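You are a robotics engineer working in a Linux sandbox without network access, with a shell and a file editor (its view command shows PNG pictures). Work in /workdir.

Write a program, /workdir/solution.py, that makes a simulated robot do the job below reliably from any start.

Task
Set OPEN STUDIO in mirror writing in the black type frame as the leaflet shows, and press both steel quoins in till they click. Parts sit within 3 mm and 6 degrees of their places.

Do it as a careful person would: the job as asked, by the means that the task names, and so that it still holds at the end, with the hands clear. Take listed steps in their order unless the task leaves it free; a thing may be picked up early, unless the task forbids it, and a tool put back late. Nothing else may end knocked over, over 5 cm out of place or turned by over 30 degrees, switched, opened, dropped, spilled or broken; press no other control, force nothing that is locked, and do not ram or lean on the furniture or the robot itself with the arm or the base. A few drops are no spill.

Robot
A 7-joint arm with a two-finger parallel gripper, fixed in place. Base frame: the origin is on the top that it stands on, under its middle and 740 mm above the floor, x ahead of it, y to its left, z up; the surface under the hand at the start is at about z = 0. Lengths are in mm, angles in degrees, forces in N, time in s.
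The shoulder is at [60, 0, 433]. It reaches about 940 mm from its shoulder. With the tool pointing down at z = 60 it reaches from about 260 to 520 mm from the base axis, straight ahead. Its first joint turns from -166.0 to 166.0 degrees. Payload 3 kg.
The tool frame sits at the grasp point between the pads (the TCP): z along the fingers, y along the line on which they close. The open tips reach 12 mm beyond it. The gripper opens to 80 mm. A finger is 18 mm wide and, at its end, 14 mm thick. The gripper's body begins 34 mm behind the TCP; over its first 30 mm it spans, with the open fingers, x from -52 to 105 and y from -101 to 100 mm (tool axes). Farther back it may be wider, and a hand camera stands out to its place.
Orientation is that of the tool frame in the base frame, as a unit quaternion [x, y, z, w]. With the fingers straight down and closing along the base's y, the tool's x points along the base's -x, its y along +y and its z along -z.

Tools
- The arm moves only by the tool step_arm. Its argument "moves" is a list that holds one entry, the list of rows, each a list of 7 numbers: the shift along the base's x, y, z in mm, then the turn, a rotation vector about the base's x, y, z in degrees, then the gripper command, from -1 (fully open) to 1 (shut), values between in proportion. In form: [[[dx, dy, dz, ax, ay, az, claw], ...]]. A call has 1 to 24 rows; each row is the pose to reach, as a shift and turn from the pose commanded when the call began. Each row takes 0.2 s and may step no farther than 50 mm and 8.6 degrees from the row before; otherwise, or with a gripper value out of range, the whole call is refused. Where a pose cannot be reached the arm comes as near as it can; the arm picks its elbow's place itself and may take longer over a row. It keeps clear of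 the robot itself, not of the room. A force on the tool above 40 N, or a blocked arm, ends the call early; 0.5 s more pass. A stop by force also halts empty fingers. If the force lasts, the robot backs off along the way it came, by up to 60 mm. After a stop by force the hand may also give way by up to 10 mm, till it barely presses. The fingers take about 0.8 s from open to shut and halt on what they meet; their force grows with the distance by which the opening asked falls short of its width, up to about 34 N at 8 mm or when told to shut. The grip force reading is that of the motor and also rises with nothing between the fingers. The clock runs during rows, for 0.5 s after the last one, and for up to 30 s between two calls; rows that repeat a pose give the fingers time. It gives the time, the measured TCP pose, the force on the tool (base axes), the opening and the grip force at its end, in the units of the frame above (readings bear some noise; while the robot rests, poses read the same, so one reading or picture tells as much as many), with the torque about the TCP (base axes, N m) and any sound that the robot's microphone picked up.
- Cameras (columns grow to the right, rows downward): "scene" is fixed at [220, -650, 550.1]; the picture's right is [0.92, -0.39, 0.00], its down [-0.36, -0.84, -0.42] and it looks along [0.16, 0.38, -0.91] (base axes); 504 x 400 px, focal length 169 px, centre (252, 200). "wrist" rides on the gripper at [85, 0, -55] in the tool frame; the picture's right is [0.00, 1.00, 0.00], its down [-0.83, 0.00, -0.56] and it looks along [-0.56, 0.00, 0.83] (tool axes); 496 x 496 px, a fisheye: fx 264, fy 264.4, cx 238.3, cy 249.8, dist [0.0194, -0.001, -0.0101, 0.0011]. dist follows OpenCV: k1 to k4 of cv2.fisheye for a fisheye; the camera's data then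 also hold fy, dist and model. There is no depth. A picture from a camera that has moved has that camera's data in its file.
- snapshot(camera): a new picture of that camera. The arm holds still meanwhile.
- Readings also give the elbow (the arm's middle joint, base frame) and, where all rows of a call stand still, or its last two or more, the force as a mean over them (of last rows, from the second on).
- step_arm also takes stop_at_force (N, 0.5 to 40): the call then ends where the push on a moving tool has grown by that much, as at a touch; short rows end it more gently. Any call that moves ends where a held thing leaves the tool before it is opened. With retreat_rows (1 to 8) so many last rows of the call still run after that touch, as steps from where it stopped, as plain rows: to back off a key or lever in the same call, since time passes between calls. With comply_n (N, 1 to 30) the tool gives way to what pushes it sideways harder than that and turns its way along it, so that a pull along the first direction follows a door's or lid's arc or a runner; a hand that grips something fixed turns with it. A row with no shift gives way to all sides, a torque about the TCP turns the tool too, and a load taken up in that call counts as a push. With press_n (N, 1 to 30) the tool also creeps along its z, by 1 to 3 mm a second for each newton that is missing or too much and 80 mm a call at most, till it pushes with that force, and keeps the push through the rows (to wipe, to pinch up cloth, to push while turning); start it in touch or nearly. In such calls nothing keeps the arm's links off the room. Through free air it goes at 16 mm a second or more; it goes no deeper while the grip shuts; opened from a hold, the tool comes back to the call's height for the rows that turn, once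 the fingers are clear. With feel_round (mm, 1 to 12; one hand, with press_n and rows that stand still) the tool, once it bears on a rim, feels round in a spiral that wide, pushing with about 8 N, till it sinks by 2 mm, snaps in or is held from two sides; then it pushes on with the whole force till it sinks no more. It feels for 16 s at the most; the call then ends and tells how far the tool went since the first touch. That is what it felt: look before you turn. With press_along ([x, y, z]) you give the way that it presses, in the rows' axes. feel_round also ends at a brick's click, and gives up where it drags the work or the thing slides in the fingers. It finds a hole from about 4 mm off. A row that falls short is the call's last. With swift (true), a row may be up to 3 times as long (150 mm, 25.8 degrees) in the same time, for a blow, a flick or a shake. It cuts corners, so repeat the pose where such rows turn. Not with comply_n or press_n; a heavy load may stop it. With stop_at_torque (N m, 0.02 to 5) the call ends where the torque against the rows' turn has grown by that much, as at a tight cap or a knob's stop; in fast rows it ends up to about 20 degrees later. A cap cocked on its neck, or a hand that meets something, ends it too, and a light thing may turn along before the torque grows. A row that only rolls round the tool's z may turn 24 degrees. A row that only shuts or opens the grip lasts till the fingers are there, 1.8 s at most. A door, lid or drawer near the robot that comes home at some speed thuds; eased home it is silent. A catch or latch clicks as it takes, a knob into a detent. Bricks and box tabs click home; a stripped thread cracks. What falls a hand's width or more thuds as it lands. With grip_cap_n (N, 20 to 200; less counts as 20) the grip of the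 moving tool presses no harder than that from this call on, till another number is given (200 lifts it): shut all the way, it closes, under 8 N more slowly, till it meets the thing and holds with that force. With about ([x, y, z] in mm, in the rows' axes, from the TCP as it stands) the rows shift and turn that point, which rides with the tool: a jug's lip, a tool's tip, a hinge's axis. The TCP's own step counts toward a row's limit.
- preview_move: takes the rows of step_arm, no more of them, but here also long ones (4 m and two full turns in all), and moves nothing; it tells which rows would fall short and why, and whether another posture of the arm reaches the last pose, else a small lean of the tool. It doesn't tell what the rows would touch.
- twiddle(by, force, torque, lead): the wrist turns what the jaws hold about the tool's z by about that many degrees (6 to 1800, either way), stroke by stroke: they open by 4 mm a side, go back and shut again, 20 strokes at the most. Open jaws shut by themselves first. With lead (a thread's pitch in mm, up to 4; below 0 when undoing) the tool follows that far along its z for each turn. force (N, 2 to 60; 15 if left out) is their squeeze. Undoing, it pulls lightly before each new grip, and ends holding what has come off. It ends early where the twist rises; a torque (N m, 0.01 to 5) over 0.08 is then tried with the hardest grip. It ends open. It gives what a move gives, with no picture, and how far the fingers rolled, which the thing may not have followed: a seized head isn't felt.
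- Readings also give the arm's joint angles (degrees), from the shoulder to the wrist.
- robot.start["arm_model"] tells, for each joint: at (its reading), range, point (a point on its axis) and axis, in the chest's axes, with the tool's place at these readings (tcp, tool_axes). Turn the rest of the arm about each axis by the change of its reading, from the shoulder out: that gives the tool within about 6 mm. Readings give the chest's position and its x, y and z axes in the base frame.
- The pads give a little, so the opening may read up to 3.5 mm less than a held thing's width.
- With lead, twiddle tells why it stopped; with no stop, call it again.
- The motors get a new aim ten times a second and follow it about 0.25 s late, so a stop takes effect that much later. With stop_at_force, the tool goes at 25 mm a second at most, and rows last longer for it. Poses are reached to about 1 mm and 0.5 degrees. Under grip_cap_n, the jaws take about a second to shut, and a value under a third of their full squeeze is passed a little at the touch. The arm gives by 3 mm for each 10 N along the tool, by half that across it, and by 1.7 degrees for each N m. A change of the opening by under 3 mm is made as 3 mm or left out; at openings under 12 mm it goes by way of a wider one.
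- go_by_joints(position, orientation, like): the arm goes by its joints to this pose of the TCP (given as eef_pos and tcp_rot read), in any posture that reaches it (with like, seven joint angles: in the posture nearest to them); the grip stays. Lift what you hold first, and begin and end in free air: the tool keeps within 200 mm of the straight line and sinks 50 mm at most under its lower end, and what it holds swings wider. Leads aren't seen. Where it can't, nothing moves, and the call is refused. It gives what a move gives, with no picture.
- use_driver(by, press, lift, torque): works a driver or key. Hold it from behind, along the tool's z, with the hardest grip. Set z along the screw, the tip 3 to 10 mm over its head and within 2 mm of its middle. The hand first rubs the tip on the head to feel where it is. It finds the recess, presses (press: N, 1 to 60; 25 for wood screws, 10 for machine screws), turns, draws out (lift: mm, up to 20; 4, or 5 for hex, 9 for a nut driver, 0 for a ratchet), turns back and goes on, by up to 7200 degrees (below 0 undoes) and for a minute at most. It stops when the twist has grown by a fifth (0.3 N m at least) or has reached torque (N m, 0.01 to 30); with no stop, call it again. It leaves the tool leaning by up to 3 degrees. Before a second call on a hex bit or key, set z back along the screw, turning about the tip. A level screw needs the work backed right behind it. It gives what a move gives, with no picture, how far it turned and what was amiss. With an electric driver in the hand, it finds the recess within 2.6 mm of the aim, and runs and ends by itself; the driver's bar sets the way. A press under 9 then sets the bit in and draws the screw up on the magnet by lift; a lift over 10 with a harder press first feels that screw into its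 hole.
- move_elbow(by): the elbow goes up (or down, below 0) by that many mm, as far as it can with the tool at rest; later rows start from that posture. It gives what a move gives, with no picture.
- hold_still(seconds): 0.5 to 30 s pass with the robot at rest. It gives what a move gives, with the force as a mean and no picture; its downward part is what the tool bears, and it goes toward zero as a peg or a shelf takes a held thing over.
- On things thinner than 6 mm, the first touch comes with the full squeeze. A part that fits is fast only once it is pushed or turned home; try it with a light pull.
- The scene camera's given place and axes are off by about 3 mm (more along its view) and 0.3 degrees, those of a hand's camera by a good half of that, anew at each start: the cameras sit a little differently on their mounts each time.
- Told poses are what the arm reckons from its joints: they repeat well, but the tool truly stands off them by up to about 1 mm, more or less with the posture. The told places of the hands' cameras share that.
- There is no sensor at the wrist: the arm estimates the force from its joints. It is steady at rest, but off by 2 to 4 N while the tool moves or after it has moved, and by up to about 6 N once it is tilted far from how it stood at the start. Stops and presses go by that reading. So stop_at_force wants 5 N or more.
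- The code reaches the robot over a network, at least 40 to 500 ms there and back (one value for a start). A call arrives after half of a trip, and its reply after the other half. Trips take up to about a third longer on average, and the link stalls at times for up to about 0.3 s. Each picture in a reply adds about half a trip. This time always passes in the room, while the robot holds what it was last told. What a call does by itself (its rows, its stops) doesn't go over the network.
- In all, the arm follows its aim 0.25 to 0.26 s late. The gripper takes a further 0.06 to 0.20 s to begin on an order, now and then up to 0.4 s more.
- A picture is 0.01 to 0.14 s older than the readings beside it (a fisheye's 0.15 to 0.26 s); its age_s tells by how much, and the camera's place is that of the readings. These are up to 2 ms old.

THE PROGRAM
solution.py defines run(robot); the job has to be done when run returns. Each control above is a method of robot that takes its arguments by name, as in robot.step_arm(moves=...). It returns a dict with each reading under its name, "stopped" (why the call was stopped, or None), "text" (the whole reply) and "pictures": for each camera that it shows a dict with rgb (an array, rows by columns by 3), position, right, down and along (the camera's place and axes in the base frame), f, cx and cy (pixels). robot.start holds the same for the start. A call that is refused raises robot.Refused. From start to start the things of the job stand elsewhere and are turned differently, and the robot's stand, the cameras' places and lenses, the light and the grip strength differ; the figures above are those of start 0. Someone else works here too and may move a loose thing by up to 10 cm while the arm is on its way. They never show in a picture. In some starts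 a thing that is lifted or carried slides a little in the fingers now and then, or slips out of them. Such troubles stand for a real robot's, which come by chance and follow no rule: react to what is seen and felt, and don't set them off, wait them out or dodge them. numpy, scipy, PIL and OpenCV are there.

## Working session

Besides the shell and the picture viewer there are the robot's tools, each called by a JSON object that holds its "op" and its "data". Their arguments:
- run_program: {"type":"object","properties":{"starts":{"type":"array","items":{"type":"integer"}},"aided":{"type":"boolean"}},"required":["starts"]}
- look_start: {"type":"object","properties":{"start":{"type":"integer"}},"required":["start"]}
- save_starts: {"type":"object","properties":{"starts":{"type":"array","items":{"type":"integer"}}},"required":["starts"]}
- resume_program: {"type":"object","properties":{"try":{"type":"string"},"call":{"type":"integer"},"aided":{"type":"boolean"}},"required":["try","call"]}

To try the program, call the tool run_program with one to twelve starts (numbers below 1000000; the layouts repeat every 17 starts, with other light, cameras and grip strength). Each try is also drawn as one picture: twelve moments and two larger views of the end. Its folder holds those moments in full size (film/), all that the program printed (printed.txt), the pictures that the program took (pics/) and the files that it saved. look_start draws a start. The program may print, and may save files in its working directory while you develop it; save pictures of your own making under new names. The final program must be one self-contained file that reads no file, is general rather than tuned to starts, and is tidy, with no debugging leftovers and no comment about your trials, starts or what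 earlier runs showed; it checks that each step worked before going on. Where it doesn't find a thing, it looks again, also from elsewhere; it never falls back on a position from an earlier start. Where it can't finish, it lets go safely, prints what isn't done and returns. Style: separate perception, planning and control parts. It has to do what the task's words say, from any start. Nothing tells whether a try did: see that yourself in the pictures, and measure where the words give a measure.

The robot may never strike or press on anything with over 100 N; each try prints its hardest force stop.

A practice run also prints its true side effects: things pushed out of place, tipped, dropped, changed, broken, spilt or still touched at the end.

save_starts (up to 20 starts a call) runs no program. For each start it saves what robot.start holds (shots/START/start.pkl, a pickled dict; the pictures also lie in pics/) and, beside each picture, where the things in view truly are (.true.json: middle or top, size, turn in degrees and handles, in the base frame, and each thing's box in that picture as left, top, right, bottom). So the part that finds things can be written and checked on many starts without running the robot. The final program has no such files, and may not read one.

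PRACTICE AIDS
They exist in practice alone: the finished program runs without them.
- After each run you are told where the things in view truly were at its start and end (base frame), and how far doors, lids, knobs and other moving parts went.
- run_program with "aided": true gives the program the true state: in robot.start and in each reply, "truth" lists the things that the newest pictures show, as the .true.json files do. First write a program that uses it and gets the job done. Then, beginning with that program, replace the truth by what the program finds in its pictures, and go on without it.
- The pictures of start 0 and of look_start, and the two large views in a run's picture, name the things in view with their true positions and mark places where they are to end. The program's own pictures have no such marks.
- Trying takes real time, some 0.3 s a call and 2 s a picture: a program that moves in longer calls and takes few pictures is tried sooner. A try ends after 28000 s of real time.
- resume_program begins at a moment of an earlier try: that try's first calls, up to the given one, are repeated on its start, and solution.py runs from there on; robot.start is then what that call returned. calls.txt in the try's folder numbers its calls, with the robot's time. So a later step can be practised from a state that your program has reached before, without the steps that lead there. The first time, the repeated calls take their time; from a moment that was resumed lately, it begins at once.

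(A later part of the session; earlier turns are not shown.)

```bash
cd /workdir; cat src/g_job.py
```

```text
# ======================================================================================
# Control: the job
# ======================================================================================

GUARD = 8.0   # a push that ends a careful move, in N
# Ever firmer presses for a quoin. The last ones go on to the arm's own limit of 40 N.
PRESSES = [dict(step=1.5, stop_at_force=22), dict(step=1.5, stop_at_force=33), dict(step=1.5),
           dict(step=3.5)]
OVERVIEW, SEARCH_HEIGHT = 340.0, 160.0
OVERRUN = 45.0   # how far the arm goes on after a part has left the fingers
STEPS_PER_PLACE = 30


class Job:
    def __init__(self, robot):
        self.robot, self.arm = robot, Arm(robot)
        self.places = lay_out()
        self.bench = None
        self.held = self.hold = self.grip = None   # the part in the hand, and how it is held

    # ---- getting about ----

    def travel(self, goal, *then, obstacles=None):
        """Go to a pose from which the arm can go on to the poses `then`. Gives False if there
        is no way. A contorted arm is first set right in free air, unless it carries a part."""
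        arm, plain = self.arm, in_reach(np.array([goal, *then]), PLANNED).all()
        if arm.contorted() and plain and self.bench and not self.held:
            for low, high in havens(arm.aim, goal, self.bench.obstacles())[:12]:
                if self.go(low):
                    arm.change_posture(high)
                    break
        return self.go(goal, then, obstacles)

    def go(self, goal, then=(), obstacles=None):
        """Take the first free route that the arm can follow. Gives False if there is none."""
        arm = self.arm
        obstacles = obstacles or self.bench.obstacles(without=self.held)
        load = load_boxes(self.held.kind, self.hold) if self.held else Boxes()
        for route in routes(arm.aim, goal, arm.opening, load, obstacles):
            if arm.can_follow([*route, *then]):
                arrived = arm.move(*route, step=25 if self.held else 40)
                self.check_hold()
                if not arrived:
                    self.rise(20)
                    raise Trouble("the arm did not get through")
                arm.raise_elbow()
                return True
        return False

    def visit(self, goals, obstacles=None):
        """Go to the first of some poses that can be reached and take a picture there."""
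        known = obstacles or self.bench.obstacles(without=self.held)
        free = (goal for goal in goals if clear(goal, FULL_OPENING, known, ROOMY))
        if any(self.travel(goal, obstacles=known) for goal in islice(free, 6)):
            return self.arm.look()
        return None

    def rise(self, height):
        self.arm.move(raised(self.arm.aim, height), step=15)
        self.check_hold()

    # ---- looking ----

    def survey(self):
        """Find the trays, the leaflet and the frame, calibrate the hand camera, find the parts."""
        self.rise(max(0.0, OVERVIEW - self.arm.pose[2, 3]))
        self.bench = next(filter(None, map(self.map_bench, filter(None, self.spot_trays()))), None)
        if not self.bench:
            raise Trouble("the trays, the frame or the leaflet were not found")
        self.calibrate()
        for tray, y in product(self.bench.trays, (40, -110)):
            self.search_at(apply(tray, (0, y, 0)), STOCK)
        for _ in range(8):
            if self.bench.missing():
                self.search_at(self.bench.next_spot(), self.bench.missing())

    def spot_trays(self):
        """Tries at finding the trays: with the scene camera, then looking round with the hand."""
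        yield find_trays([View(self.robot.start["pictures"]["scene"])])
        views = []
        for pose in lookouts(self.arm.pose):
            if self.travel(pose, obstacles=STAND.grown(4)):
                views.append(self.arm.look())
                yield find_trays(views)

    def map_bench(self, trays):
        """The trays, the leaflet and the frame as seen from high above them, or None."""
        middle = between(trays)
        rough = STAND.grown(4) + TABLE + BACKGROUND.at(middle @ make_pose((0, 125, 0)))
        goals = [tool_pose(apply(middle, (0, y, OVERVIEW)), yaw_of(middle) + 90 + turn)
                 for turn, y in product((0, 30, -30, 60, -60), (0, 40))]
        for first in range(0, len(goals), 2):
            view = self.visit(goals[first:], rough)
            if view:
                fitted = [fit_tray(view, tray, STAND) for tray in trays]
                trays = [fit.pose if fit.support > 0.4 else tray
                         for fit, tray in zip(fitted, trays)]
                leaflet, frame = find_leaflet(view, trays), find_frame(view, middle[:3, 3])
                if min(leaflet.support, frame.support) > 0.5:
                    return Bench(trays, leaflet.pose, frame.pose)
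        return None

    def look_round(self, point, heights, aside=0.0):
        """Views of a point from up to four sides, with the tool `aside` from it."""
        now = twist_of(self.arm.pose)
        heading = bearing_of(tool_pose(point)) - TWIST_MIDDLE
        twists = sorted((-135, -45, 45, 135),
                        key=lambda twist: (abs(twist - now) > 45, twist * np.sign(now)))
        views = [self.visit([tool_pose((*point[:2], z), heading - twist) @ make_pose((aside, 0, 0))
                             for z in heights]) for twist in twists]
        return [view for view in views if view]

    def calibrate(self):
        """Look at the frame from four sides to find how the hand camera sits on its mount."""
        arm, bench = self.arm, self.bench
        for heights in ((90, 120, 160), (130, 170)):
            views = self.look_round(bench.frame[:3, 3], heights)
            if len(views) > 1:
                mount, frame, support = calibrate_mount(views, bench.frame)
                if support > 0.5:
                    arm.mount, arm.gain, bench.frame = mount, balance_white(views, frame), frame
                    return
            self.find_frame_again()
        raise Trouble("the hand camera could not be calibrated")

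    def find_frame_again(self):
        bench = self.bench
        for height in (240, 300):
            view = self.visit(viewpoints(bench.frame[:3, 3], height, self.arm.pose))
            if view:
                fit = find_frame(view, bench.frame[:3, 3], bench.furniture())
                if fit.support > 0.5:
                    bench.move_frame(fit.pose)
                    return
        raise Trouble("the frame was lost from sight")

    def inspect_frame(self):
        """A picture from where the hand is, to which the frame's pose is refitted."""
        view = self.arm.look(2.5 if self.held else 0)
        if not self.bench.track_frame(view):
            self.find_frame_again()
            raise Trouble("the frame was not where it had been")
        return view

    def search_at(self, point, kinds, focus=None):
        """Look down on a point for parts of some kinds. Gives the known parts seen there."""
        view = self.visit(viewpoints(point, SEARCH_HEIGHT, self.arm.pose))
        if not view:
            return []
        self.bench.track_trays(view)
        confirmed = self.bench.review(view, focus)
        self.bench.discover(view, kinds)
        return confirmed

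    def look_again(self, part):
        """Look at a part from elsewhere, and forget it if it does not show there."""
        bench = self.bench
        if part in bench.parts:
            confirmed = self.search_at(part.pose[:3, 3], bench.missing(), part)
            if part in bench.parts and part not in confirmed:
                bench.forget(part)

    def find(self, kind):
        """Look for a missing part where it was last seen, then around there, then everywhere."""
        bench = self.bench
        for attempt in range(40):
            self.arm.set_opening(FULL_OPENING)
            if attempt % 8 == 0:
                for fallen in set(bench.missing()) & set(bench.last_seen):
                    self.rescue(fallen, (15, 35, -10, 55, 0)[attempt // 8])
            else:
                self.search_at(bench.next_spot(), bench.missing())
            if kind not in bench.missing():
                return
        raise Missing(f"no {kind} part was found")

    def verify(self, part):
        """See where a part lies now that it has been handled."""
        bench = self.bench
        view = self.inspect_frame() if bench.in_frame(part.pose[:3, 3]) else self.arm.look()
        if part not in bench.review(view, part):
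            self.look_again(part)

    # ---- handling parts ----

    def check_hold(self):
        arm, part = self.arm, self.held
        if part and ("left" in (arm.reply["stopped"] or "") or arm.opening < self.grip.width - 5):
            way = (arm.pose - arm.came_from)[:3, 3]
            overrun = unit(way) * min(OVERRUN, np.hypot(*way[:2]))
            part.pose, self.held = make_pose(-overrun) @ arm.pose @ inverse(self.hold), None
            self.bench.forget(part)
            self.rise(HOVER)
            raise Trouble(f"the {part.kind} part slipped out")

    def approach(self, part, options):
        """Hover over a part, ready for the first grip that `options` gives and the arm can reach,
        and see that the part is still there. Gives that grip, or None if there is none."""
        arm, bench, tried = self.arm, self.bench, None
        for _ in range(4):
            for grip in islice(untried_first(part, options()), 8):
                arm.set_opening(grip.opening)
                if self.travel(grip.above(part.pose, HOVER), grip.at(part.pose)):
                    break
            else:
                return None
            before = part.pose
            if part not in bench.review(arm.look(), part):
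                self.look_again(part)
                raise Trouble(f"the {part.kind} part was not where it had been")
            free = can_take(part.kind, part.pose, grip, bench.obstacles(without=part), SNUG)
            if distance(before, part.pose) < 6 and (grip is tried or free and not arm.contorted()):
                return grip
            tried = grip
        raise Trouble(f"the {part.kind} part could not be approached")

    def take(self, part, options):
        """Pick a part up. Gives False if none of the grips from `options` can be made."""
        grip = self.approach(part, options)
        if grip:
            self.grasp(part, grip)
        return bool(grip)

    def grasp(self, part, grip):
        """Come down on a part, shut the fingers on it and lift it."""
        arm = self.arm
        arm.move(grip.above(part.pose, NEAR), step=10)
        if not arm.move(grip.at(part.pose), step=4, stop_at_force=GUARD):
            arm.move(grip.above(part.pose, HOVER), step=10)
            part.failed += (grip.hold,)
            raise Trouble(f"the fingers met something beside the {part.kind} part")
        arm.set_opening(0)
        if on_its_side(part.kind, arm.opening):
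            grip = replace(grip, width=SIZE[NARROW][2])
        widest = grip.opening - 4 if grip.skew else grip.width + 1.5
        if not grip.width - 4 < arm.opening < widest:
            arm.set_opening(grip.opening)
            arm.move(grip.above(part.pose, HOVER), step=10)
            self.bench.forget(part)
            raise Trouble(f"the grip on the {part.kind} part failed")
        error = (inverse(grip.at(part.pose)) @ arm.pose)[:3, 3]
        self.held, self.grip, self.hold = part, grip, grip.hold @ make_pose(error * (1, 0, 1))
        arm.move(grip.above(part.pose, 1), grip.above(part.pose, CARRY), step=8)
        self.check_hold()

    def rescue(self, kind, aside):
        """Look for a part that may have fallen. If it lies askew, stand it upright on a tray."""
        arm, bench = self.arm, self.bench
        views = self.look_round(bench.last_seen[kind][:3, 3], (85, 110, 140, 180), aside)
        part = bench.locate_fallen(views, kind) if views else None
        if not part:
            return
        bench.parts.append(part)
        if bench.rests(part.pose):
            part.pose = bench.settled(part.pose)
            return
        try:
            for grip in islice(rescuing_grips(bench, part), 8):
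                arm.set_opening(grip.opening)
                if self.travel(grip.above(part.pose, HOVER), grip.at(part.pose)):
                    self.grasp(part, grip)
                    self.hold = toppling_hold(kind, grip)
                    self.put_aside()
                    break
        finally:
            if part in bench.parts and part is not self.held and not bench.rests(part.pose):
                bench.forget(part)

    def turn_over(self):
        """Lay the narrow spacer, held on its side, on a ledge and nudge it off onto its foot."""
        arm, part = self.arm, self.held
        for laid, nudged, landed in islice(nudges(self.bench, part, self.hold), 8):
            if self.travel(raised(laid, CARRY), laid, nudged):
                break
        else:
            self.put_aside()
            raise Trouble("there is no room to turn the narrow spacer over")
        if self.lower(raised(laid, -7)) or arm.pose[2, 3] > laid[2, 3] + 3:
            self.rise(CARRY)
            self.put_aside()
            self.search_at(laid[:3, 3], [])
            self.inspect_frame()
            raise Trouble("the ledge was not where it had been")
        part.pose, self.held = landed, None
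        arm.set_opening(NUDGE_OPENING)
        arm.move(laid, nudged, step=1.5, stop_at_force=GUARD)
        self.rise(HOVER)
        self.verify(part)

    def let_go(self):
        """Open the fingers, rise, and see where the part has come to lie."""
        arm, part = self.arm, self.held
        part.pose, self.held = self.bench.settled(arm.pose @ inverse(self.hold)), None
        arm.set_opening(self.grip.width + RELEASE)
        self.rise(HOVER)
        self.verify(part)

    def put_aside(self, place=None):
        """Put the held part down on a tray, so that it can be taken afresh for a place."""
        arm = self.arm
        poses = resting_poses(self.bench, self.held, self.hold, self.grip.width, place, arm.pose)
        for pose in islice(poses, 6):
            if self.travel(raised(pose @ self.hold, CARRY), pose @ self.hold):
                self.lower(raised(pose @ self.hold, -0.3))
                self.let_go()
                return
        raise Trouble(f"there is no room to put the {self.held.kind} part down")

    def lower(self, pose):
        came = self.arm.move(pose, step=3, stop_at_force=GUARD)
        self.check_hold()
        return came

    def hover_over(self, place):
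        """Carry the held part over its place and see how it sits in the fingers. Gives the way
        on which to set it down, or None if the hand has no room."""
        arm, bench, part = self.arm, self.bench, self.held

        def landing(hold, spares):
            return find_landing(bench, bench.obstacles(without=part), place, hold,
                                usable_setbacks(bench, part, place), spares)

        holds = sorted(holds_at_place(part.kind, self.hold),
                       key=lambda hold: effort(arm.pose, bench.frame @ place.home @ hold))
        for spare, hold in product((PLANNED, TIGHT), holds):
            way = landing(hold, [spare])
            if way and self.travel(raised(way[0], CARRY - NEAR), way[-1]):
                self.hold, part.pose = hold, arm.pose @ inverse(hold)
                fit = fit_held(self.inspect_frame(), part.kind, part.pose, self.grip.closing)
                self.hold = inverse(fit.pose) @ arm.pose
                return landing(self.hold, (PLANNED, SNUG, TIGHT))
        return None

    def land(self, place):
        """Set the held part down in the frame. Gives False if the hand has no room for that."""
        arm, poses = self.arm, self.hover_over(place)
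        if not poses:
            return False
        arm.move(poses[0], step=10)
        for before, pose in zip(poses, poses[1:]):
            if pose[2, 3] > before[2, 3] - 0.5:
                arm.move(pose, step=0.7, stop_at_force=6)
            elif not (self.lower(pose) or arm.clicked) and arm.pose[2, 3] > poses[-1][2, 3] + 3:
                self.rise(poses[0][2, 3] - arm.pose[2, 3])
                place.bumps += 1
                if place.bumps % 2 == 0:
                    return False
                raise Trouble(f"the {self.held.kind} part met something in the frame")
        self.let_go()
        return True

    def push_home(self, part, place):
        """Push a part to its place with the shut fingers. Gives False if they have no room."""
        arm = self.arm
        arm.set_opening(0)
        ways = pushes(self.bench, part, place, misplacement(self.bench, part, place)[0])
        ways.sort(key=lambda way: effort(arm.pose, way[0]) + 25 * lean_of(way[0]))
        for start, end in ways:
            if self.travel(raised(start, NEAR), start, end):
                break
        else:
            return False
        place.pushed += 1
        if arm.move(start, step=4, stop_at_force=GUARD):
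            back, begun = unit((start - end)[:3, 3]), arm.pose
            if distance(start, end) < 8 or arm.move(make_pose(3 * back) @ end, step=3,
                                                    stop_at_force=GUARD):
                arm.move(end, step=0.7, stop_at_force=6)
            part.pose = make_pose(-back * max(0.0, distance(begun, arm.pose) - 2)) @ part.pose
            arm.move(make_pose(2 * back) @ arm.aim)
        self.rise(HOVER)
        self.verify(part)
        return True

    def press_in(self, part, place):
        """Press a quoin down with the shut fingers, harder each time, until it clicks. A
        further try is made with the hand turned another way."""
        arm = self.arm
        arm.set_opening(0)
        for top in islice(presses(self.bench, part, arm.pose), place.pushed, None):
            if self.travel(raised(top, NEAR), raised(top, -10)):
                break
        else:
            raise Trouble("there is no room to press the quoin")
        place.pushed += 1
        way = unit(top[:3, 2] - (0, 0, 1))   # the arm gives most along the tool; this pushes plumb
        arm.move(raised(top, 4), step=4, stop_at_force=GUARD)
        for press in PRESSES:
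            if not arm.clicked:
                arm.move(make_pose(24 * way) @ top, **press)
                arm.move(raised(top, 4), step=4)
        self.rise(HOVER)
        self.verify(part)
        if not arm.clicked:
            place.steps += STEPS_PER_PLACE // 3
            raise Trouble("the quoin did not click")

    def make_room(self):
        """Pinch a rail and slide the frame to where the hand has room. Gives False if there is
        no such place."""
        arm, bench = self.arm, self.bench
        for start, end in islice(slides(bench, self.places), 8):
            arm.set_opening(RAIL_OPENING)
            if self.travel(raised(start, HOVER), start, end):
                break
        else:
            return False
        before = bench.frame
        self.inspect_frame()
        start, end = (bench.frame @ inverse(before) @ pose for pose in (start, end))
        arm.move(raised(start, NEAR), step=10)
        if arm.move(start, step=4, stop_at_force=GUARD):
            arm.set_opening(0)
            if abs(arm.opening - RAIL_WIDTH) < 4:
                pinched = arm.pose
                arm.move(end, step=3, stop_at_force=2 * GUARD)
                bench.move_frame(make_pose((*(arm.pose - pinched)[:2, 3], 0)) @ bench.frame)
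            arm.set_opening(RAIL_OPENING)
        self.rise(HOVER)
        self.inspect_frame()
        return True

    # ---- the sequence ----

    def advance(self, place):
        """Take the next step toward filling a place."""
        bench = self.bench
        if self.held:
            if self.held.kind != place.kind:
                self.put_aside()
            elif on_its_side(place.kind, self.grip.width):
                self.turn_over()
            elif self.grip.closing != setting_axis(place.kind) or not self.land(place):
                self.held.failed += (self.grip.hold,)
                self.put_aside(place)
            return
        if cramped(bench, self.places, bench.frame) and self.make_room():
            return
        part = part_for(bench, place, self.places)
        if part is None or place.kind in bench.missing():
            self.find(place.kind)
        elif place.kind == QUOIN and is_home(bench, part, place):
            self.press_in(part, place)
        elif not (lined_up(bench, part, place) and self.push_home(part, place)):
            place.pushed = 0
            if self.take(part, lambda: direct_grips(bench, part, place, self.arm.pose)):
                return
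            if not self.take(part, lambda: fetching_grips(bench, part)):
                self.look_again(part)
                if part in bench.parts:   # it may lie askew, which a closer look will show
                    bench.forget(part)
                raise Trouble(f"the {part.kind} part cannot be reached")
            self.put_aside(place)

    def open_places(self):
        return [place for place in self.places if not is_done(self.bench, place)]

    def set_forme(self):
        """Fill the places in their order, and look the whole frame over at the end."""
        for _ in range(3):
            while self.open_places():
                place = self.open_places()[0]
                place.steps, self.arm.clicked = place.steps + 1, False
                try:
                    self.advance(place)
                except Missing:
                    raise
                except Trouble as trouble:
                    print(f"Trying again, as {trouble}.")
                place.locked |= self.arm.clicked
                seat(self.bench, place)
                if place.steps > STEPS_PER_PLACE and not is_done(self.bench, place):
                    raise Trouble(f"the {place.kind} part could not be set")
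            self.arm.set_opening(FULL_OPENING)
            self.search_at(self.bench.frame[:3, 3], [])
            if not self.open_places():
                return

    def withdraw(self):
        """Put down what the hand still holds and lift it clear."""
        if self.held:
            try:
                self.put_aside()
            except Trouble:
                if self.held:
                    self.lower(raised(self.arm.aim, -self.arm.aim[2, 3]))
                    self.arm.set_opening(self.grip.width + RELEASE)
                    self.held = None
        self.rise(max(0.0, SEARCH_HEIGHT - self.arm.pose[2, 3]))


def run(robot):
    job = Job(robot)
    try:
        job.survey()
        job.set_forme()
    except (Trouble, robot.Refused) as trouble:
        print(f"Stopped: {trouble}.")
    job.withdraw()
    undone = job.open_places() if job.bench else job.places
    print("Not done: " + ", ".join(place.kind for place in undone) if undone else
          "OPEN STUDIO is set and both quoins have clicked.")
```

```bash
cd /workdir; cat src/d_planning.py
```

```text
# ======================================================================================
# Planning: reach and routes
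# ======================================================================================

WRIST_BACK, WRIST_OFFSET = 207.0, 88.0   # from the TCP back to the wrist, and sideways to its joint
ARM_SPAN = (208.0, 708.0)                # from the shoulder to that joint
UPPER_ARM, FOREARM, FOREARM_CRANK = 326.6, 392.8, 12.1
LEAST_BEND = -30.0                       # between the forearm and the tool
TWIST_MIDDLE, TWIST_RANGE = -45.0, 170.0   # the last joint, helped by the elbow near its ends
# Room to spare: a plan has some, so that it outlasts a closer look; a guarded move needs less.
ROOMY, PLANNED, SNUG, TIGHT = 7.0, 1.2, 0.0, -1.5


def tool_pose(position, heading=0.0, lean=0.0):
    """Fingers down. At heading 0 they close along y, with the camera at -x; a lean turns the
    hand about the line of closing, camera side down."""
    return make_pose(position, heading) @ turned((0, -lean, 0)) @ np.diag([-1.0, 1, -1, 1])


def lean_of(pose):
    """The angle between the fingers and straight down."""
    return np.degrees(np.arctan2(np.hypot(*pose[:2, 2]), -pose[2, 2]))


def wrist_of(poses):
    return poses[..., :3, 3] - WRIST_BACK * poses[..., :3, 2] - SHOULDER


def bearing_of(poses):
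    wrist = wrist_of(poses)
    return np.degrees(np.arctan2(wrist[..., 1], wrist[..., 0]))


def twist_of(poses):
    """About how far the last joint stands from the middle of its range."""
    heading = np.degrees(np.arctan2(-poses[..., 0, 1], poses[..., 1, 1]))
    return wrap(bearing_of(poses) - heading - TWIST_MIDDLE)


def in_reach(poses, spare=0.0):
    """Whether the arm reaches each pose, with `spare` mm and twice as many degrees to spare.
    With nothing to spare, the wrist may have to turn over."""
    wrist, along = wrist_of(poses), poses[..., :3, 2]
    level = unit(wrist * (1, 1, 0))
    ahead = np.sum(level * along, -1)
    joint = wrist - WRIST_OFFSET * unit(level - along * ahead[..., None])
    span = np.linalg.norm(joint, axis=-1)
    cosine = (span ** 2 + FOREARM ** 2 - UPPER_ARM ** 2) / (2 * span * FOREARM)
    bend = np.degrees(np.arcsin(joint[..., 2] / span) - np.arccos(np.clip(cosine, -1, 1))
                      - np.arctan2(along[..., 2], ahead)) - FOREARM_CRANK
    return ((span > ARM_SPAN[0] + spare) & (span < ARM_SPAN[1] - spare)
            & (abs(twist_of(poses)) < TWIST_RANGE - 2 * spare)
            & ((bend > LEAST_BEND) | (spare <= 0)))


def strain(pose):
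    """A cost for a last joint that is near an end of its range."""
    return 10 * max(0.0, abs(twist_of(pose)) - 145)


def effort(start, end):
    """A cost for going from one pose to another."""
    return (np.linalg.norm(end[:3, 3] - start[:3, 3]) + abs(twist_of(end) - twist_of(start))
            + strain(end))


def glide(start, end, step, turn=7.5):
    """Evenly spaced poses on the straight way to `end`, turning within the last joint's range."""
    swing = wrap(bearing_of(end) - bearing_of(start)) - (twist_of(end) - twist_of(start))
    tip = rotvec_of(inverse(make_pose(yaw=swing) @ start) @ end)
    shift = end[:3, 3] - start[:3, 3]
    count = int(max(np.linalg.norm(shift) / step, (abs(swing) + np.linalg.norm(tip)) / turn)) + 1
    shares = np.arange(1, count + 1)[:, None] / count
    poses = np.tile(np.eye(4), (count, 1, 1))
    poses[:, :3, 3] = start[:3, 3] + shares * shift
    poses[:, :3, :3] = (Rotation.from_rotvec(shares * (0, 0, swing), degrees=True).as_matrix()
                        @ start[:3, :3]
                        @ Rotation.from_rotvec(shares * tip, degrees=True).as_matrix())
    return poses


@cache
def hand_boxes(opening, spare):
    return (PALM + CAMERA_BODY).grown(2 + spare) + finger_boxes(opening).grown(0.4 + spare / 2)


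def clear(poses, opening, obstacles, spare, load=Boxes()):
    """Whether the arm reaches all these poses with hand and load (in the tool's axes) touching
    nothing, with that much room to spare."""
    poses, body = np.reshape(poses, (-1, 4, 4)), hand_boxes(opening, spare) + load
    return in_reach(poses, spare).all() and fits(poses, body, obstacles)


def fits(poses, body, obstacles):
    return not body.at(poses).overlaps(obstacles).any()


def routes(start, end, opening, load, obstacles):
    """Free routes as lists of corners, the best first: straight if that will do, else stepping
    aside or up at either end. The long leg keeps a wider berth than those steps."""
    close, wide = hand_boxes(opening, TIGHT - 1) + load, hand_boxes(opening, ROOMY) + load.grown(3)
    slack = next((slack for slack in (10, 25, 50) if in_reach(start, 5 - slack)), 100)

    def free(a, b, body):
        poses = glide(a, b, 10, 5)
        return in_reach(poses, -slack).all() and fits(poses, body, obstacles)

    if free(start, end, close if effort(start, end) < 25 else wide):
        yield [end]
    asides = [np.zeros(2)] + [reach * make_pose(yaw=yaw)[:2, 0]
                              for reach in (30, 80, 160) for yaw in range(0, 360, 45)]
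    for climb in (0, 25, 80, 160):
        level = max(start[2, 3], end[2, 3]) + climb
        firsts, lasts = ([step for step in (make_pose((*aside, level - pose[2, 3])) @ pose
                                            for aside in asides)
                          if in_reach(step) and fits(step, wide, obstacles)
                          and free(pose, step, close)]
                         for pose in (start, end))
        pairs = sorted(product(firsts, lasts), key=lambda pair: distance(start, pair[0])
                       + distance(*pair) + distance(pair[1], end))
        for first, last in pairs:
            if free(first, last, wide):
                yield [first, last, end]
                break


def polar_pose(bearing, reach, height, twist):
    """An upright tool pose at some bearing and reach from the shoulder."""
    position = apply(make_pose(SHOULDER, bearing), (reach, 0, height - SHOULDER[2]))
    return tool_pose(position, bearing - TWIST_MIDDLE - twist)


def lookouts(current):
    """High tool poses from which the hand camera looks outward, the nearest first."""
    middle = 0.7 * bearing_of(current)
    return [polar_pose(bearing, 440, 400, -TWIST_MIDDLE)
            for bearing in sorted(range(-100, 101, 40), key=lambda bearing: abs(bearing - middle))]


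def havens(current, goal, obstacles):
    """Pairs of tool poses with wide room all round, between which the arm can change its
    posture: one low enough for a wrist that is turned over, and one turned as the goal is."""
    pairs = [(polar_pose(bearing_of(current) + swing, reach, height, twist_of(current) + turn),
              polar_pose(bearing_of(current) + swing, reach, 230, twist_of(goal)))
             for swing, reach, height, turn
             in product(range(-60, 61, 20), (330, 380), (130, 170), (0, -30, 30))]
    return sorted((pair for pair in pairs if fits(pair, hand_boxes(FULL_OPENING, 90), obstacles)),
                  key=lambda pair: effort(current, pair[0]))


def plain_posture(pose):
    """Rough joint angles for a pose, with the elbow up and the wrist the right way round."""
    return [float(bearing_of(pose)), 0, 0, 150, 0, 30, float(TWIST_MIDDLE + twist_of(pose))]


def viewpoints(point, height, current):
    """Tool poses from which the hand camera looks down on a point, the best first."""
    poses = [tool_pose((point[0] + x, point[1] + y, height), heading)
             for x, y, heading in product(*[(0, -60, 60, -130, 130)] * 2, range(0, 360, 30))]
    around = np.array([(point[0] + x, point[1] + y, 10) for x, y in product((-25, 25), repeat=2)])

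    def cost(pose):
        middle = apply(pose, CAMERA_OFFSET - (0.3 * height, 0, 0))
        hidden = STAND.hide(apply(pose, CAMERA_OFFSET), around).sum()
        return 3 * np.hypot(*(middle - point)[:2]) + 250 * hidden + effort(current, pose) / 2

    return sorted((pose for pose in poses if in_reach(pose)), key=cost)
```

```bash
cd /workdir; cat src/f_control.py
```

```text
# ======================================================================================
# Control: the arm
# ======================================================================================

class Trouble(Exception):
    """A step did not work."""


class Missing(Trouble):
    """A part is nowhere to be seen."""


class Arm:
    """Moves the tool along poses and keeps the latest readings. The rows of a call count from
    the commanded pose, `aim`; the joints stick a little, so the measured one scatters about it."""
    ROWS = 20

    def __init__(self, robot):
        self.robot = robot
        self.mount, self.gain = np.zeros(6), np.ones(3)
        self.clicked, self.pose = False, None
        self.read(robot.start)
        self.aim, self.claw = self.pose, -1.0

    def read(self, reply):
        self.reply, self.came_from = reply, self.pose
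        self.pose = make_pose(reply["eef_pos"])
        self.pose[:3, :3] = Rotation.from_quat(reply["tcp_rot"]).as_matrix()
        self.opening = reply["gripper_width"]
        self.clicked |= any(sound in str(reply.get("heard")) for sound in ("snap", "click"))

    def rows(self, poses):
        turns = rotvec_of(poses[:, :3, :3] @ self.aim[:3, :3].T)
        for before, turn in zip(turns, turns[1:]):   # keep the sense of a turn beyond a half
            if np.linalg.norm(turn - before) > 180:
                turn -= 360 * unit(turn)
        claws = np.full((len(poses), 1), self.claw)
        return [np.hstack([poses[:, :3, 3] - self.aim[:3, 3], turns, claws]).tolist()]

    def follow(self, poses, **guard):
        """Go through poses that lie a row apart. Gives whether the arm came through."""
        for first in range(0, len(poses), self.ROWS):
            chunk = np.array(poses[first:first + self.ROWS])
            self.read(self.robot.step_arm(moves=self.rows(chunk), **guard))
            error = inverse(chunk[-1]) @ self.pose
            if (self.reply["stopped"] or np.linalg.norm(error[:3, 3]) > 5
                    or np.linalg.norm(rotvec_of(error)) > 1.5):
                self.aim = self.pose
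                return False
            trust = 0.25 if np.linalg.norm(chunk[-1, :3, 3] - self.aim[:3, 3]) > 10 else 0.0
            self.aim = chunk[-1] @ turned(trust * rotvec_of(error), trust * error[:3, 3])
        return True

    def legs(self, corners, step, turn=7.5):
        return [glide(a, b, step, turn) for a, b in zip([self.aim, *corners], corners)]

    def move(self, *corners, step=40, **guard):
        """Go straight from corner to corner, with a short rest at each."""
        return self.follow([pose for leg in self.legs(corners, step) for pose in (*leg, leg[-1])],
                           **guard)

    def can_follow(self, corners):
        rows = self.rows(np.concatenate(self.legs(corners, 400, 100)))
        return not self.robot.preview_move(moves=rows).get("would fall short")

    def raise_elbow(self):
        """Turning the tool swings the elbow aside; bring it back over the line of the arm."""
        bearing = make_pose(SHOULDER, bearing_of(self.pose))
        if abs(apply(inverse(bearing), self.reply["elbow"])[1]) > 25:
            self.read(self.robot.move_elbow(by=300))

    def contorted(self):
        """Whether the upper arm or the forearm has rolled over, as a long turn may make it."""
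        return max(abs(self.reply["joint angles"][joint]) for joint in (2, 4)) > 115

    def change_posture(self, pose):
        """Swing by the joints to a pose in the plain posture, if the arm can."""
        with suppress(self.robot.Refused):
            self.read(self.robot.go_by_joints(
                position=pose[:3, 3].tolist(), like=plain_posture(pose),
                orientation=Rotation.from_matrix(pose[:3, :3]).as_quat().tolist()))
            self.aim = self.pose

    def set_opening(self, opening):
        self.claw = float(np.clip(1 - 2 * opening / FULL_OPENING, -1, 1))
        self.follow([self.aim] * 2)

    def look(self, spare=0.0):
        """A picture from the hand camera. The hand is masked, but for `spare` mm at the pads."""
        picture = self.robot.snapshot(camera="wrist")["pictures"]["wrist"]
        hand = (PALM + finger_boxes(self.opening + 2 * spare)).grown(1.5).at(self.pose)
        return View(picture, self.mount, hand, self.gain)
```

View /workdir/runs/037_start320/film.png

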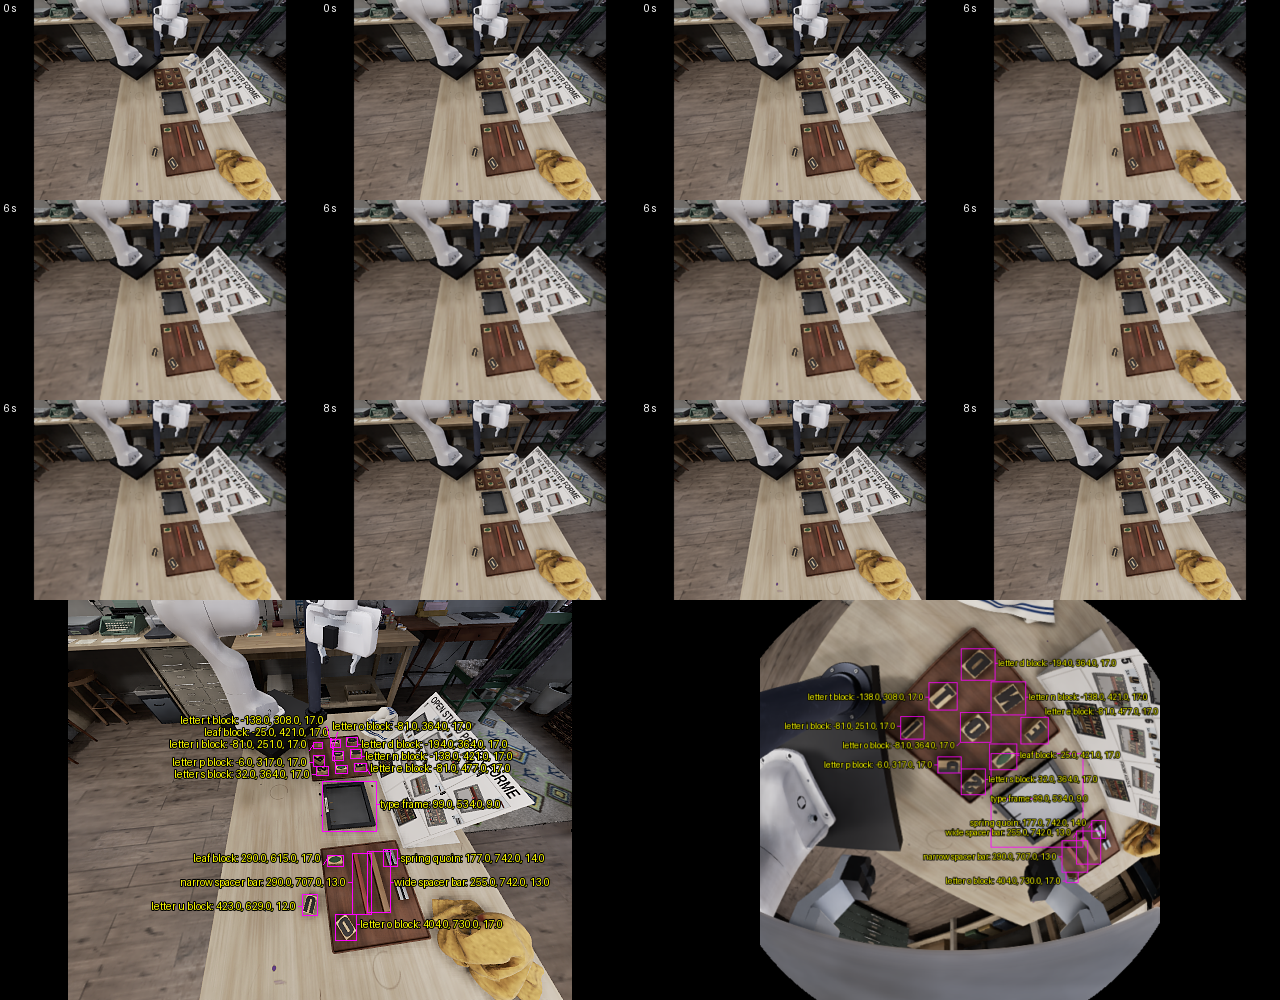

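```bash
cd /workdir; cat dev/hooks.py; cat dev/build.py; cat dev/lib.py | head -60; ls shots | tr '\n' ' '; ls dev
```

```text
import pickle,time,traceback,sys
np.set_printoptions(suppress=True,linewidth=250,precision=2)
_f=open("dev.txt","w"); LOG=[]; JOB=[None]; NCALL=[0]
def note(*a): _f.write(" ".join(map(str,a))+"\n"); _f.flush()
f3=lambda M:'(%.1f,%.1f,%.1f|%.1f)'%(*M[:3,3],yaw_of(M))
f6=lambda M:'(%.1f,%.1f,%.1f|%.1f,%.1f,%.1f)'%(*M[:3,3],*rotvec_of(M))
v3=lambda p:'%.1f,%.1f,%.1f'%tuple(p)
KNOWN=('stopped','text','clock','eef_pos','tcp_rot','wrist_force','wrist_torque','gripper_width','grasp_force','joint angles','elbow','truth','pictures','chest position','chest axes',"joints allow a turn about the tool's z of",'mean force','stops so far')
class Spy:
    def __init__(s,r): s._r=r; s.start=r.start; s.Refused=r.Refused
    def __getattr__(s,n):
        def call(**k):
            r=getattr(s._r,n)(**k); NCALL[0]+=1; j=JOB[0]
            if n=='snapshot':
                b=j.bench
                LOG.append(dict(n=NCALL[0],tag=sys._getframe(2).f_code.co_name+'/'+sys._getframe(3).f_code.co_name,pic=r['pictures'][k['camera']],pose=j.arm.pose,w=j.arm.opening,truth=r.get('truth'),mount=j.arm.mount,gain=j.arm.gain,
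                    held=j.held and (j.held.kind,j.hold,j.grip.closing),grip=j.held and vars(j.grip),places=[(p.pushed,p.locked) for p in j.places],
                    bench=b and dict(trays=b.trays,leaflet=b.leaflet,frame=b.frame,parts=[(p.kind,p.pose,p.quality) for p in b.parts])))
                note(NCALL[0],' snap',len(LOG)-1,LOG[-1]['tag'])
            elif n=='preview_move':
                if r.get('would fall short'): note(NCALL[0],' PREVIEW',r['text'][:100].replace('\n',' '))
            else:
                p=np.array(r['eef_pos']); F=np.array(r['wrist_force']); w=''
                if j.bench is not None:
                    q=apply(inverse(j.bench.frame),p)
                    if np.hypot(*q[:2])<130: p=q; F=j.bench.frame[:3,:3].T@F; w='F'
                fr=sys._getframe(1)
                while not isinstance(fr.f_locals.get('self'),Job) and fr.f_back: fr=fr.f_back
                extra={a:b for a,b in r.items() if a not in KNOWN and not a.startswith('stopped in') and n!='move_elbow'}
                st=(r['stopped'] or '').replace("the force on the tool changed by as much as was asked; the commanded pose now lies on the row's line, as far along as the tool got",'GUARD')
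                note(NCALL[0],' %.0fs'%r['clock'],fr.f_code.co_name if n=='step_arm' else n,w+v3(p),'f',v3(F),'w',r['gripper_width'],st and 'STOP '+st,extra and 'EXTRA '+str(extra) or '',np.round(r['joint angles']).astype(int).tolist() if fr.f_code.co_name in('travel','go') else '')
            return r
        return call
def _wrap(obj,name,show):
    old=obj[name] if isinstance(obj,dict) else getattr(obj,name)
    def new(*a,**k):
        r=old(*a,**k); show(r,*a,**k); return r
    obj.__setitem__(name,new) if isinstance(obj,dict) else setattr(obj,name,new)
def _held(r,v,kind,g,c):
    e=inverse(g)@r.pose; note('   SLID' if np.linalg.norm(e[:3,3])>2 or np.linalg.norm(rotvec_of(e))>2.5 or r.agreeing<.6 else '   held',kind,f6(e),'%.2f'%r.agreeing)
_wrap(globals(),'fit_held',_held)
_wrap(globals(),'calibrate_mount',lambda r,v,f:note('   mount',r[0],f3(r[1]),'%.2f'%r[2],len(v)))
_wrap(globals(),'find_leaflet',lambda r,*a:note('   leaflet',f3(r.pose),'%.2f'%r.support))
_wrap(globals(),'find_frame',lambda r,*a:note('   frame',f3(r.pose),'%.2f'%r.support))
_wrap(Bench,'discover',lambda r,b,v,k:note('   discover missing',b.missing()))
_wrap(Bench,'forget',lambda r,b,p:note('   FORGET',p.kind,f3(p.pose)))
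_wrap(Trouble,'__init__',lambda r,t,*a:note('TROUBLE',*a))
_mf=Bench.move_frame
def _move_frame(b,pose):
    e=inverse(b.frame)@pose
    if np.hypot(*e[:2,3])>1.2 or abs(yaw_of(e))>.5: note('   FRAMEMOVED',f3(e))
    _mf(b,pose)
Bench.move_frame=_move_frame
_rv=Bench.review
def _review(b,v,*a):
    old={p:p.pose for p in b.parts}; r=_rv(b,v,*a)
    note('   review',' '.join(p.kind[:2]+('F'+f3(inverse(b.frame)@p.pose) if b.in_frame(p.pose[:3,3]) else f3(inverse(old[p])@p.pose)) for p in r if distance(p.pose,JOB[0].arm.pose)<45 or distance(p.pose,old[p])>2)); return r
Bench.review=_review
_adv=Job.advance
def _advance(j,place):
    if place.steps==1: note('== place',j.places.index(place),place.kind,f3(place.home))
    _adv(j,place)
Job.advance=_advance
_ap=Job.approach
def _approach(j,part,o):
    g=_ap(j,part,o)
    if g: note('   grip',part.kind,'lean %.0f drag %d skew %d axis %d h %.0f'%(np.degrees(np.arccos(min(1,-g.hold[2,2]))),g.drag,g.skew,g.closing,g.hold[2,3]))
    return g
Job.approach=_approach
_init=Job.__init__
def _jinit(j,robot):
    JOB[0]=j; _init(j,Spy(robot))
    if 'ST' in globals():
        b=ST['bench']; a=j.arm; a.mount=ST['mount']; a.gain=ST.get('gain',np.array([.96,.99,1.05]))
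        j.bench=Bench(b['trays'],b['leaflet'],b['frame']); j.bench.parts=[Part(*p) for p in b['parts']]
        a.claw=1.0 if ST['held'] or ST['w']<1 else 1-ST['w']/40; j.survey=lambda:None
        for p,(n,k) in zip(j.places,ST.get('places',[(1,False)]*11)): p.pushed,p.locked=n,k
        if ST['held']:
            kind,j.hold,c=ST['held']; j.held=min((p for p in j.bench.parts if p.kind==kind),key=lambda p:distance(p.pose,a.pose))
            j.grip=Grip(**ST['grip']) if ST.get('grip') else grips(kind,True)[0]
Job.__init__=_jinit
_run=run
def run(robot):
    try: _run(robot)
    except Exception: note('CRASH',traceback.format_exc())
    finally:
        j=JOB[0]
        if j.bench: note('END',*['%s%s'%(p.kind[:2],f3(inverse(j.bench.frame)@p.pose)) for p in j.bench.parts])
        pickle.dump(LOG,open('log.pkl','wb'))
import sys,glob
src=''.join(open(f).read() for f in sorted(glob.glob('/workdir/src/*.py')))
for t in sys.argv[1:]: src+='\n\n'+open(t).read()
open('/workdir/solution.py','w').write(src)
compile(src,'solution.py','exec'); print(len(src.splitlines()),'lines')
import glob,pickle,time,sys,json
exec(''.join(open(f).read() for f in sorted(glob.glob(__import__('os').environ.get('SRC','/workdir/src')+'/*.py'))))
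np.set_printoptions(suppress=True,linewidth=200,precision=2)
from PIL import Image
def KIND(n):
    return {'leaf block':'leaf','narrow spacer bar':NARROW,'wide spacer bar':WIDE,'spring quoin':QUOIN}.get(n) or (n[7].upper() if n.endswith(' block') else None)
def mkview(l,mount): return View(l['pic'],mount,(PALM+finger_boxes(l['w']+5*bool(l.get('held')))).grown(1.5).at(l['pose']),l.get('gain',np.ones(3)))
def tparts(truth): return [Part(KIND(t['name']),make_pose((*t['centre'][:2],{0:0,5:5.3,3:3}.get(int(t['foot_top_z'][0]),t['foot_top_z'][0])),t['yaw'])) for t in truth if KIND(t['name'])]
def sheet(ims,cols,name):
    h=max(i.shape[0] for i in ims);w=max(i.shape[1] for i in ims)
    S=np.zeros((h*((len(ims)+cols-1)//cols),w*cols,3),np.uint8)
    for k,i in enumerate(ims):
        i=np.clip(i,0,255); i=i if i.ndim==3 else np.dstack([i]*3)
        S[k//cols*h:k//cols*h+i.shape[0],k%cols*w:k%cols*w+i.shape[1]]=i
    Image.fromarray(S).save('/workdir/v/'+name+'.png')
f3=lambda M:'(%.1f,%.1f,%.1f|%.1f)'%(*M[:3,3],yaw_of(M))
def overlay(v,shape,pose,hid=Boxes(),size=300,span=None,zoom=None):
    e=shape(apply(inverse(pose),v.eye)).at(pose); e=e.where(v.shows(e.points,hid)); px=v.project(e.points)
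    n,off,c=find_edges(v,e,1.5)
    mid=(px.min(0)+px.max(0))/2; z=zoom or size/(np.ptp(px,axis=0).max()+30)
    M=np.array([[z,0,size/2-mid[0]*z],[0,z,size/2-mid[1]*z]])
    im=cv2.warpAffine(v.picture['rgb'],M,(size,size),flags=cv2.INTER_CUBIC).astype(float)
    im=np.clip(im*230/np.percentile(im,99),0,255).astype(np.uint8).copy()
    for p,o,k in zip(px,off,c):
        cv2.circle(im,tuple(np.round((M@[*p,1])*8).astype(int)),8,(0,255,0) if abs(o)<.8 and k>10 else (255,0,0),-1,cv2.LINE_AA,3)
    return im
search_span=lambda k:(4,4,0)
0 1 10 100 101 102 103 104 105 106 107 108 109 11 110 111 112 113 114 115 116 117 118 119 12 120 121 122 123 124 125 126 127 128 129 13 130 131 132 133 134 135 136 137 138 139 14 140 141 142 143 144 145 146 147 148 149 15 150 151 152 153 154 155 156 157 158 159 16 160 161 162 163 164 165 166 167 168 169 170 171 172 173 174 175 176 2 3 4 5 6 7 72 8 9 build.py
cal0.npy
cam.py
d1.py
d2.py
d3.py
d4.py
d5.py
d6.py
e1.py
e2.py
e3.py
e4.py
e5.py
ed.py
f1.py
f2.py
f3.py
f4.py
gl.pkl
glyphs.pkl
h1.py
h2.py
h3.py
h4.py
h5.py
h6.py
hooks.py
hv.py
j5.py
lib.py
m1.py
m2.py
m3.py
m4.py
m5.py
m6.py
m7.py
m8.py
m9.py
meas.py
mk.sh
mkst.py
mock.py
mv.py
n1.py
o2.py
p1.py
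q9.py
s1.py
st.pkl
st.py
sum.py
t1.py
t10.py
t2.py
t9.py
x1.py
x2.py
x_cfg.py
x_collect.py
x_drop.py
x_res.py
x_side.py
x_slide.py
x_slide2.py
```

{"op": "save_starts", "data": {"starts": [320]}}

```text
shots/320: start.pkl, pics/000_scene.true.json, pics/000_wrist.true.json
```

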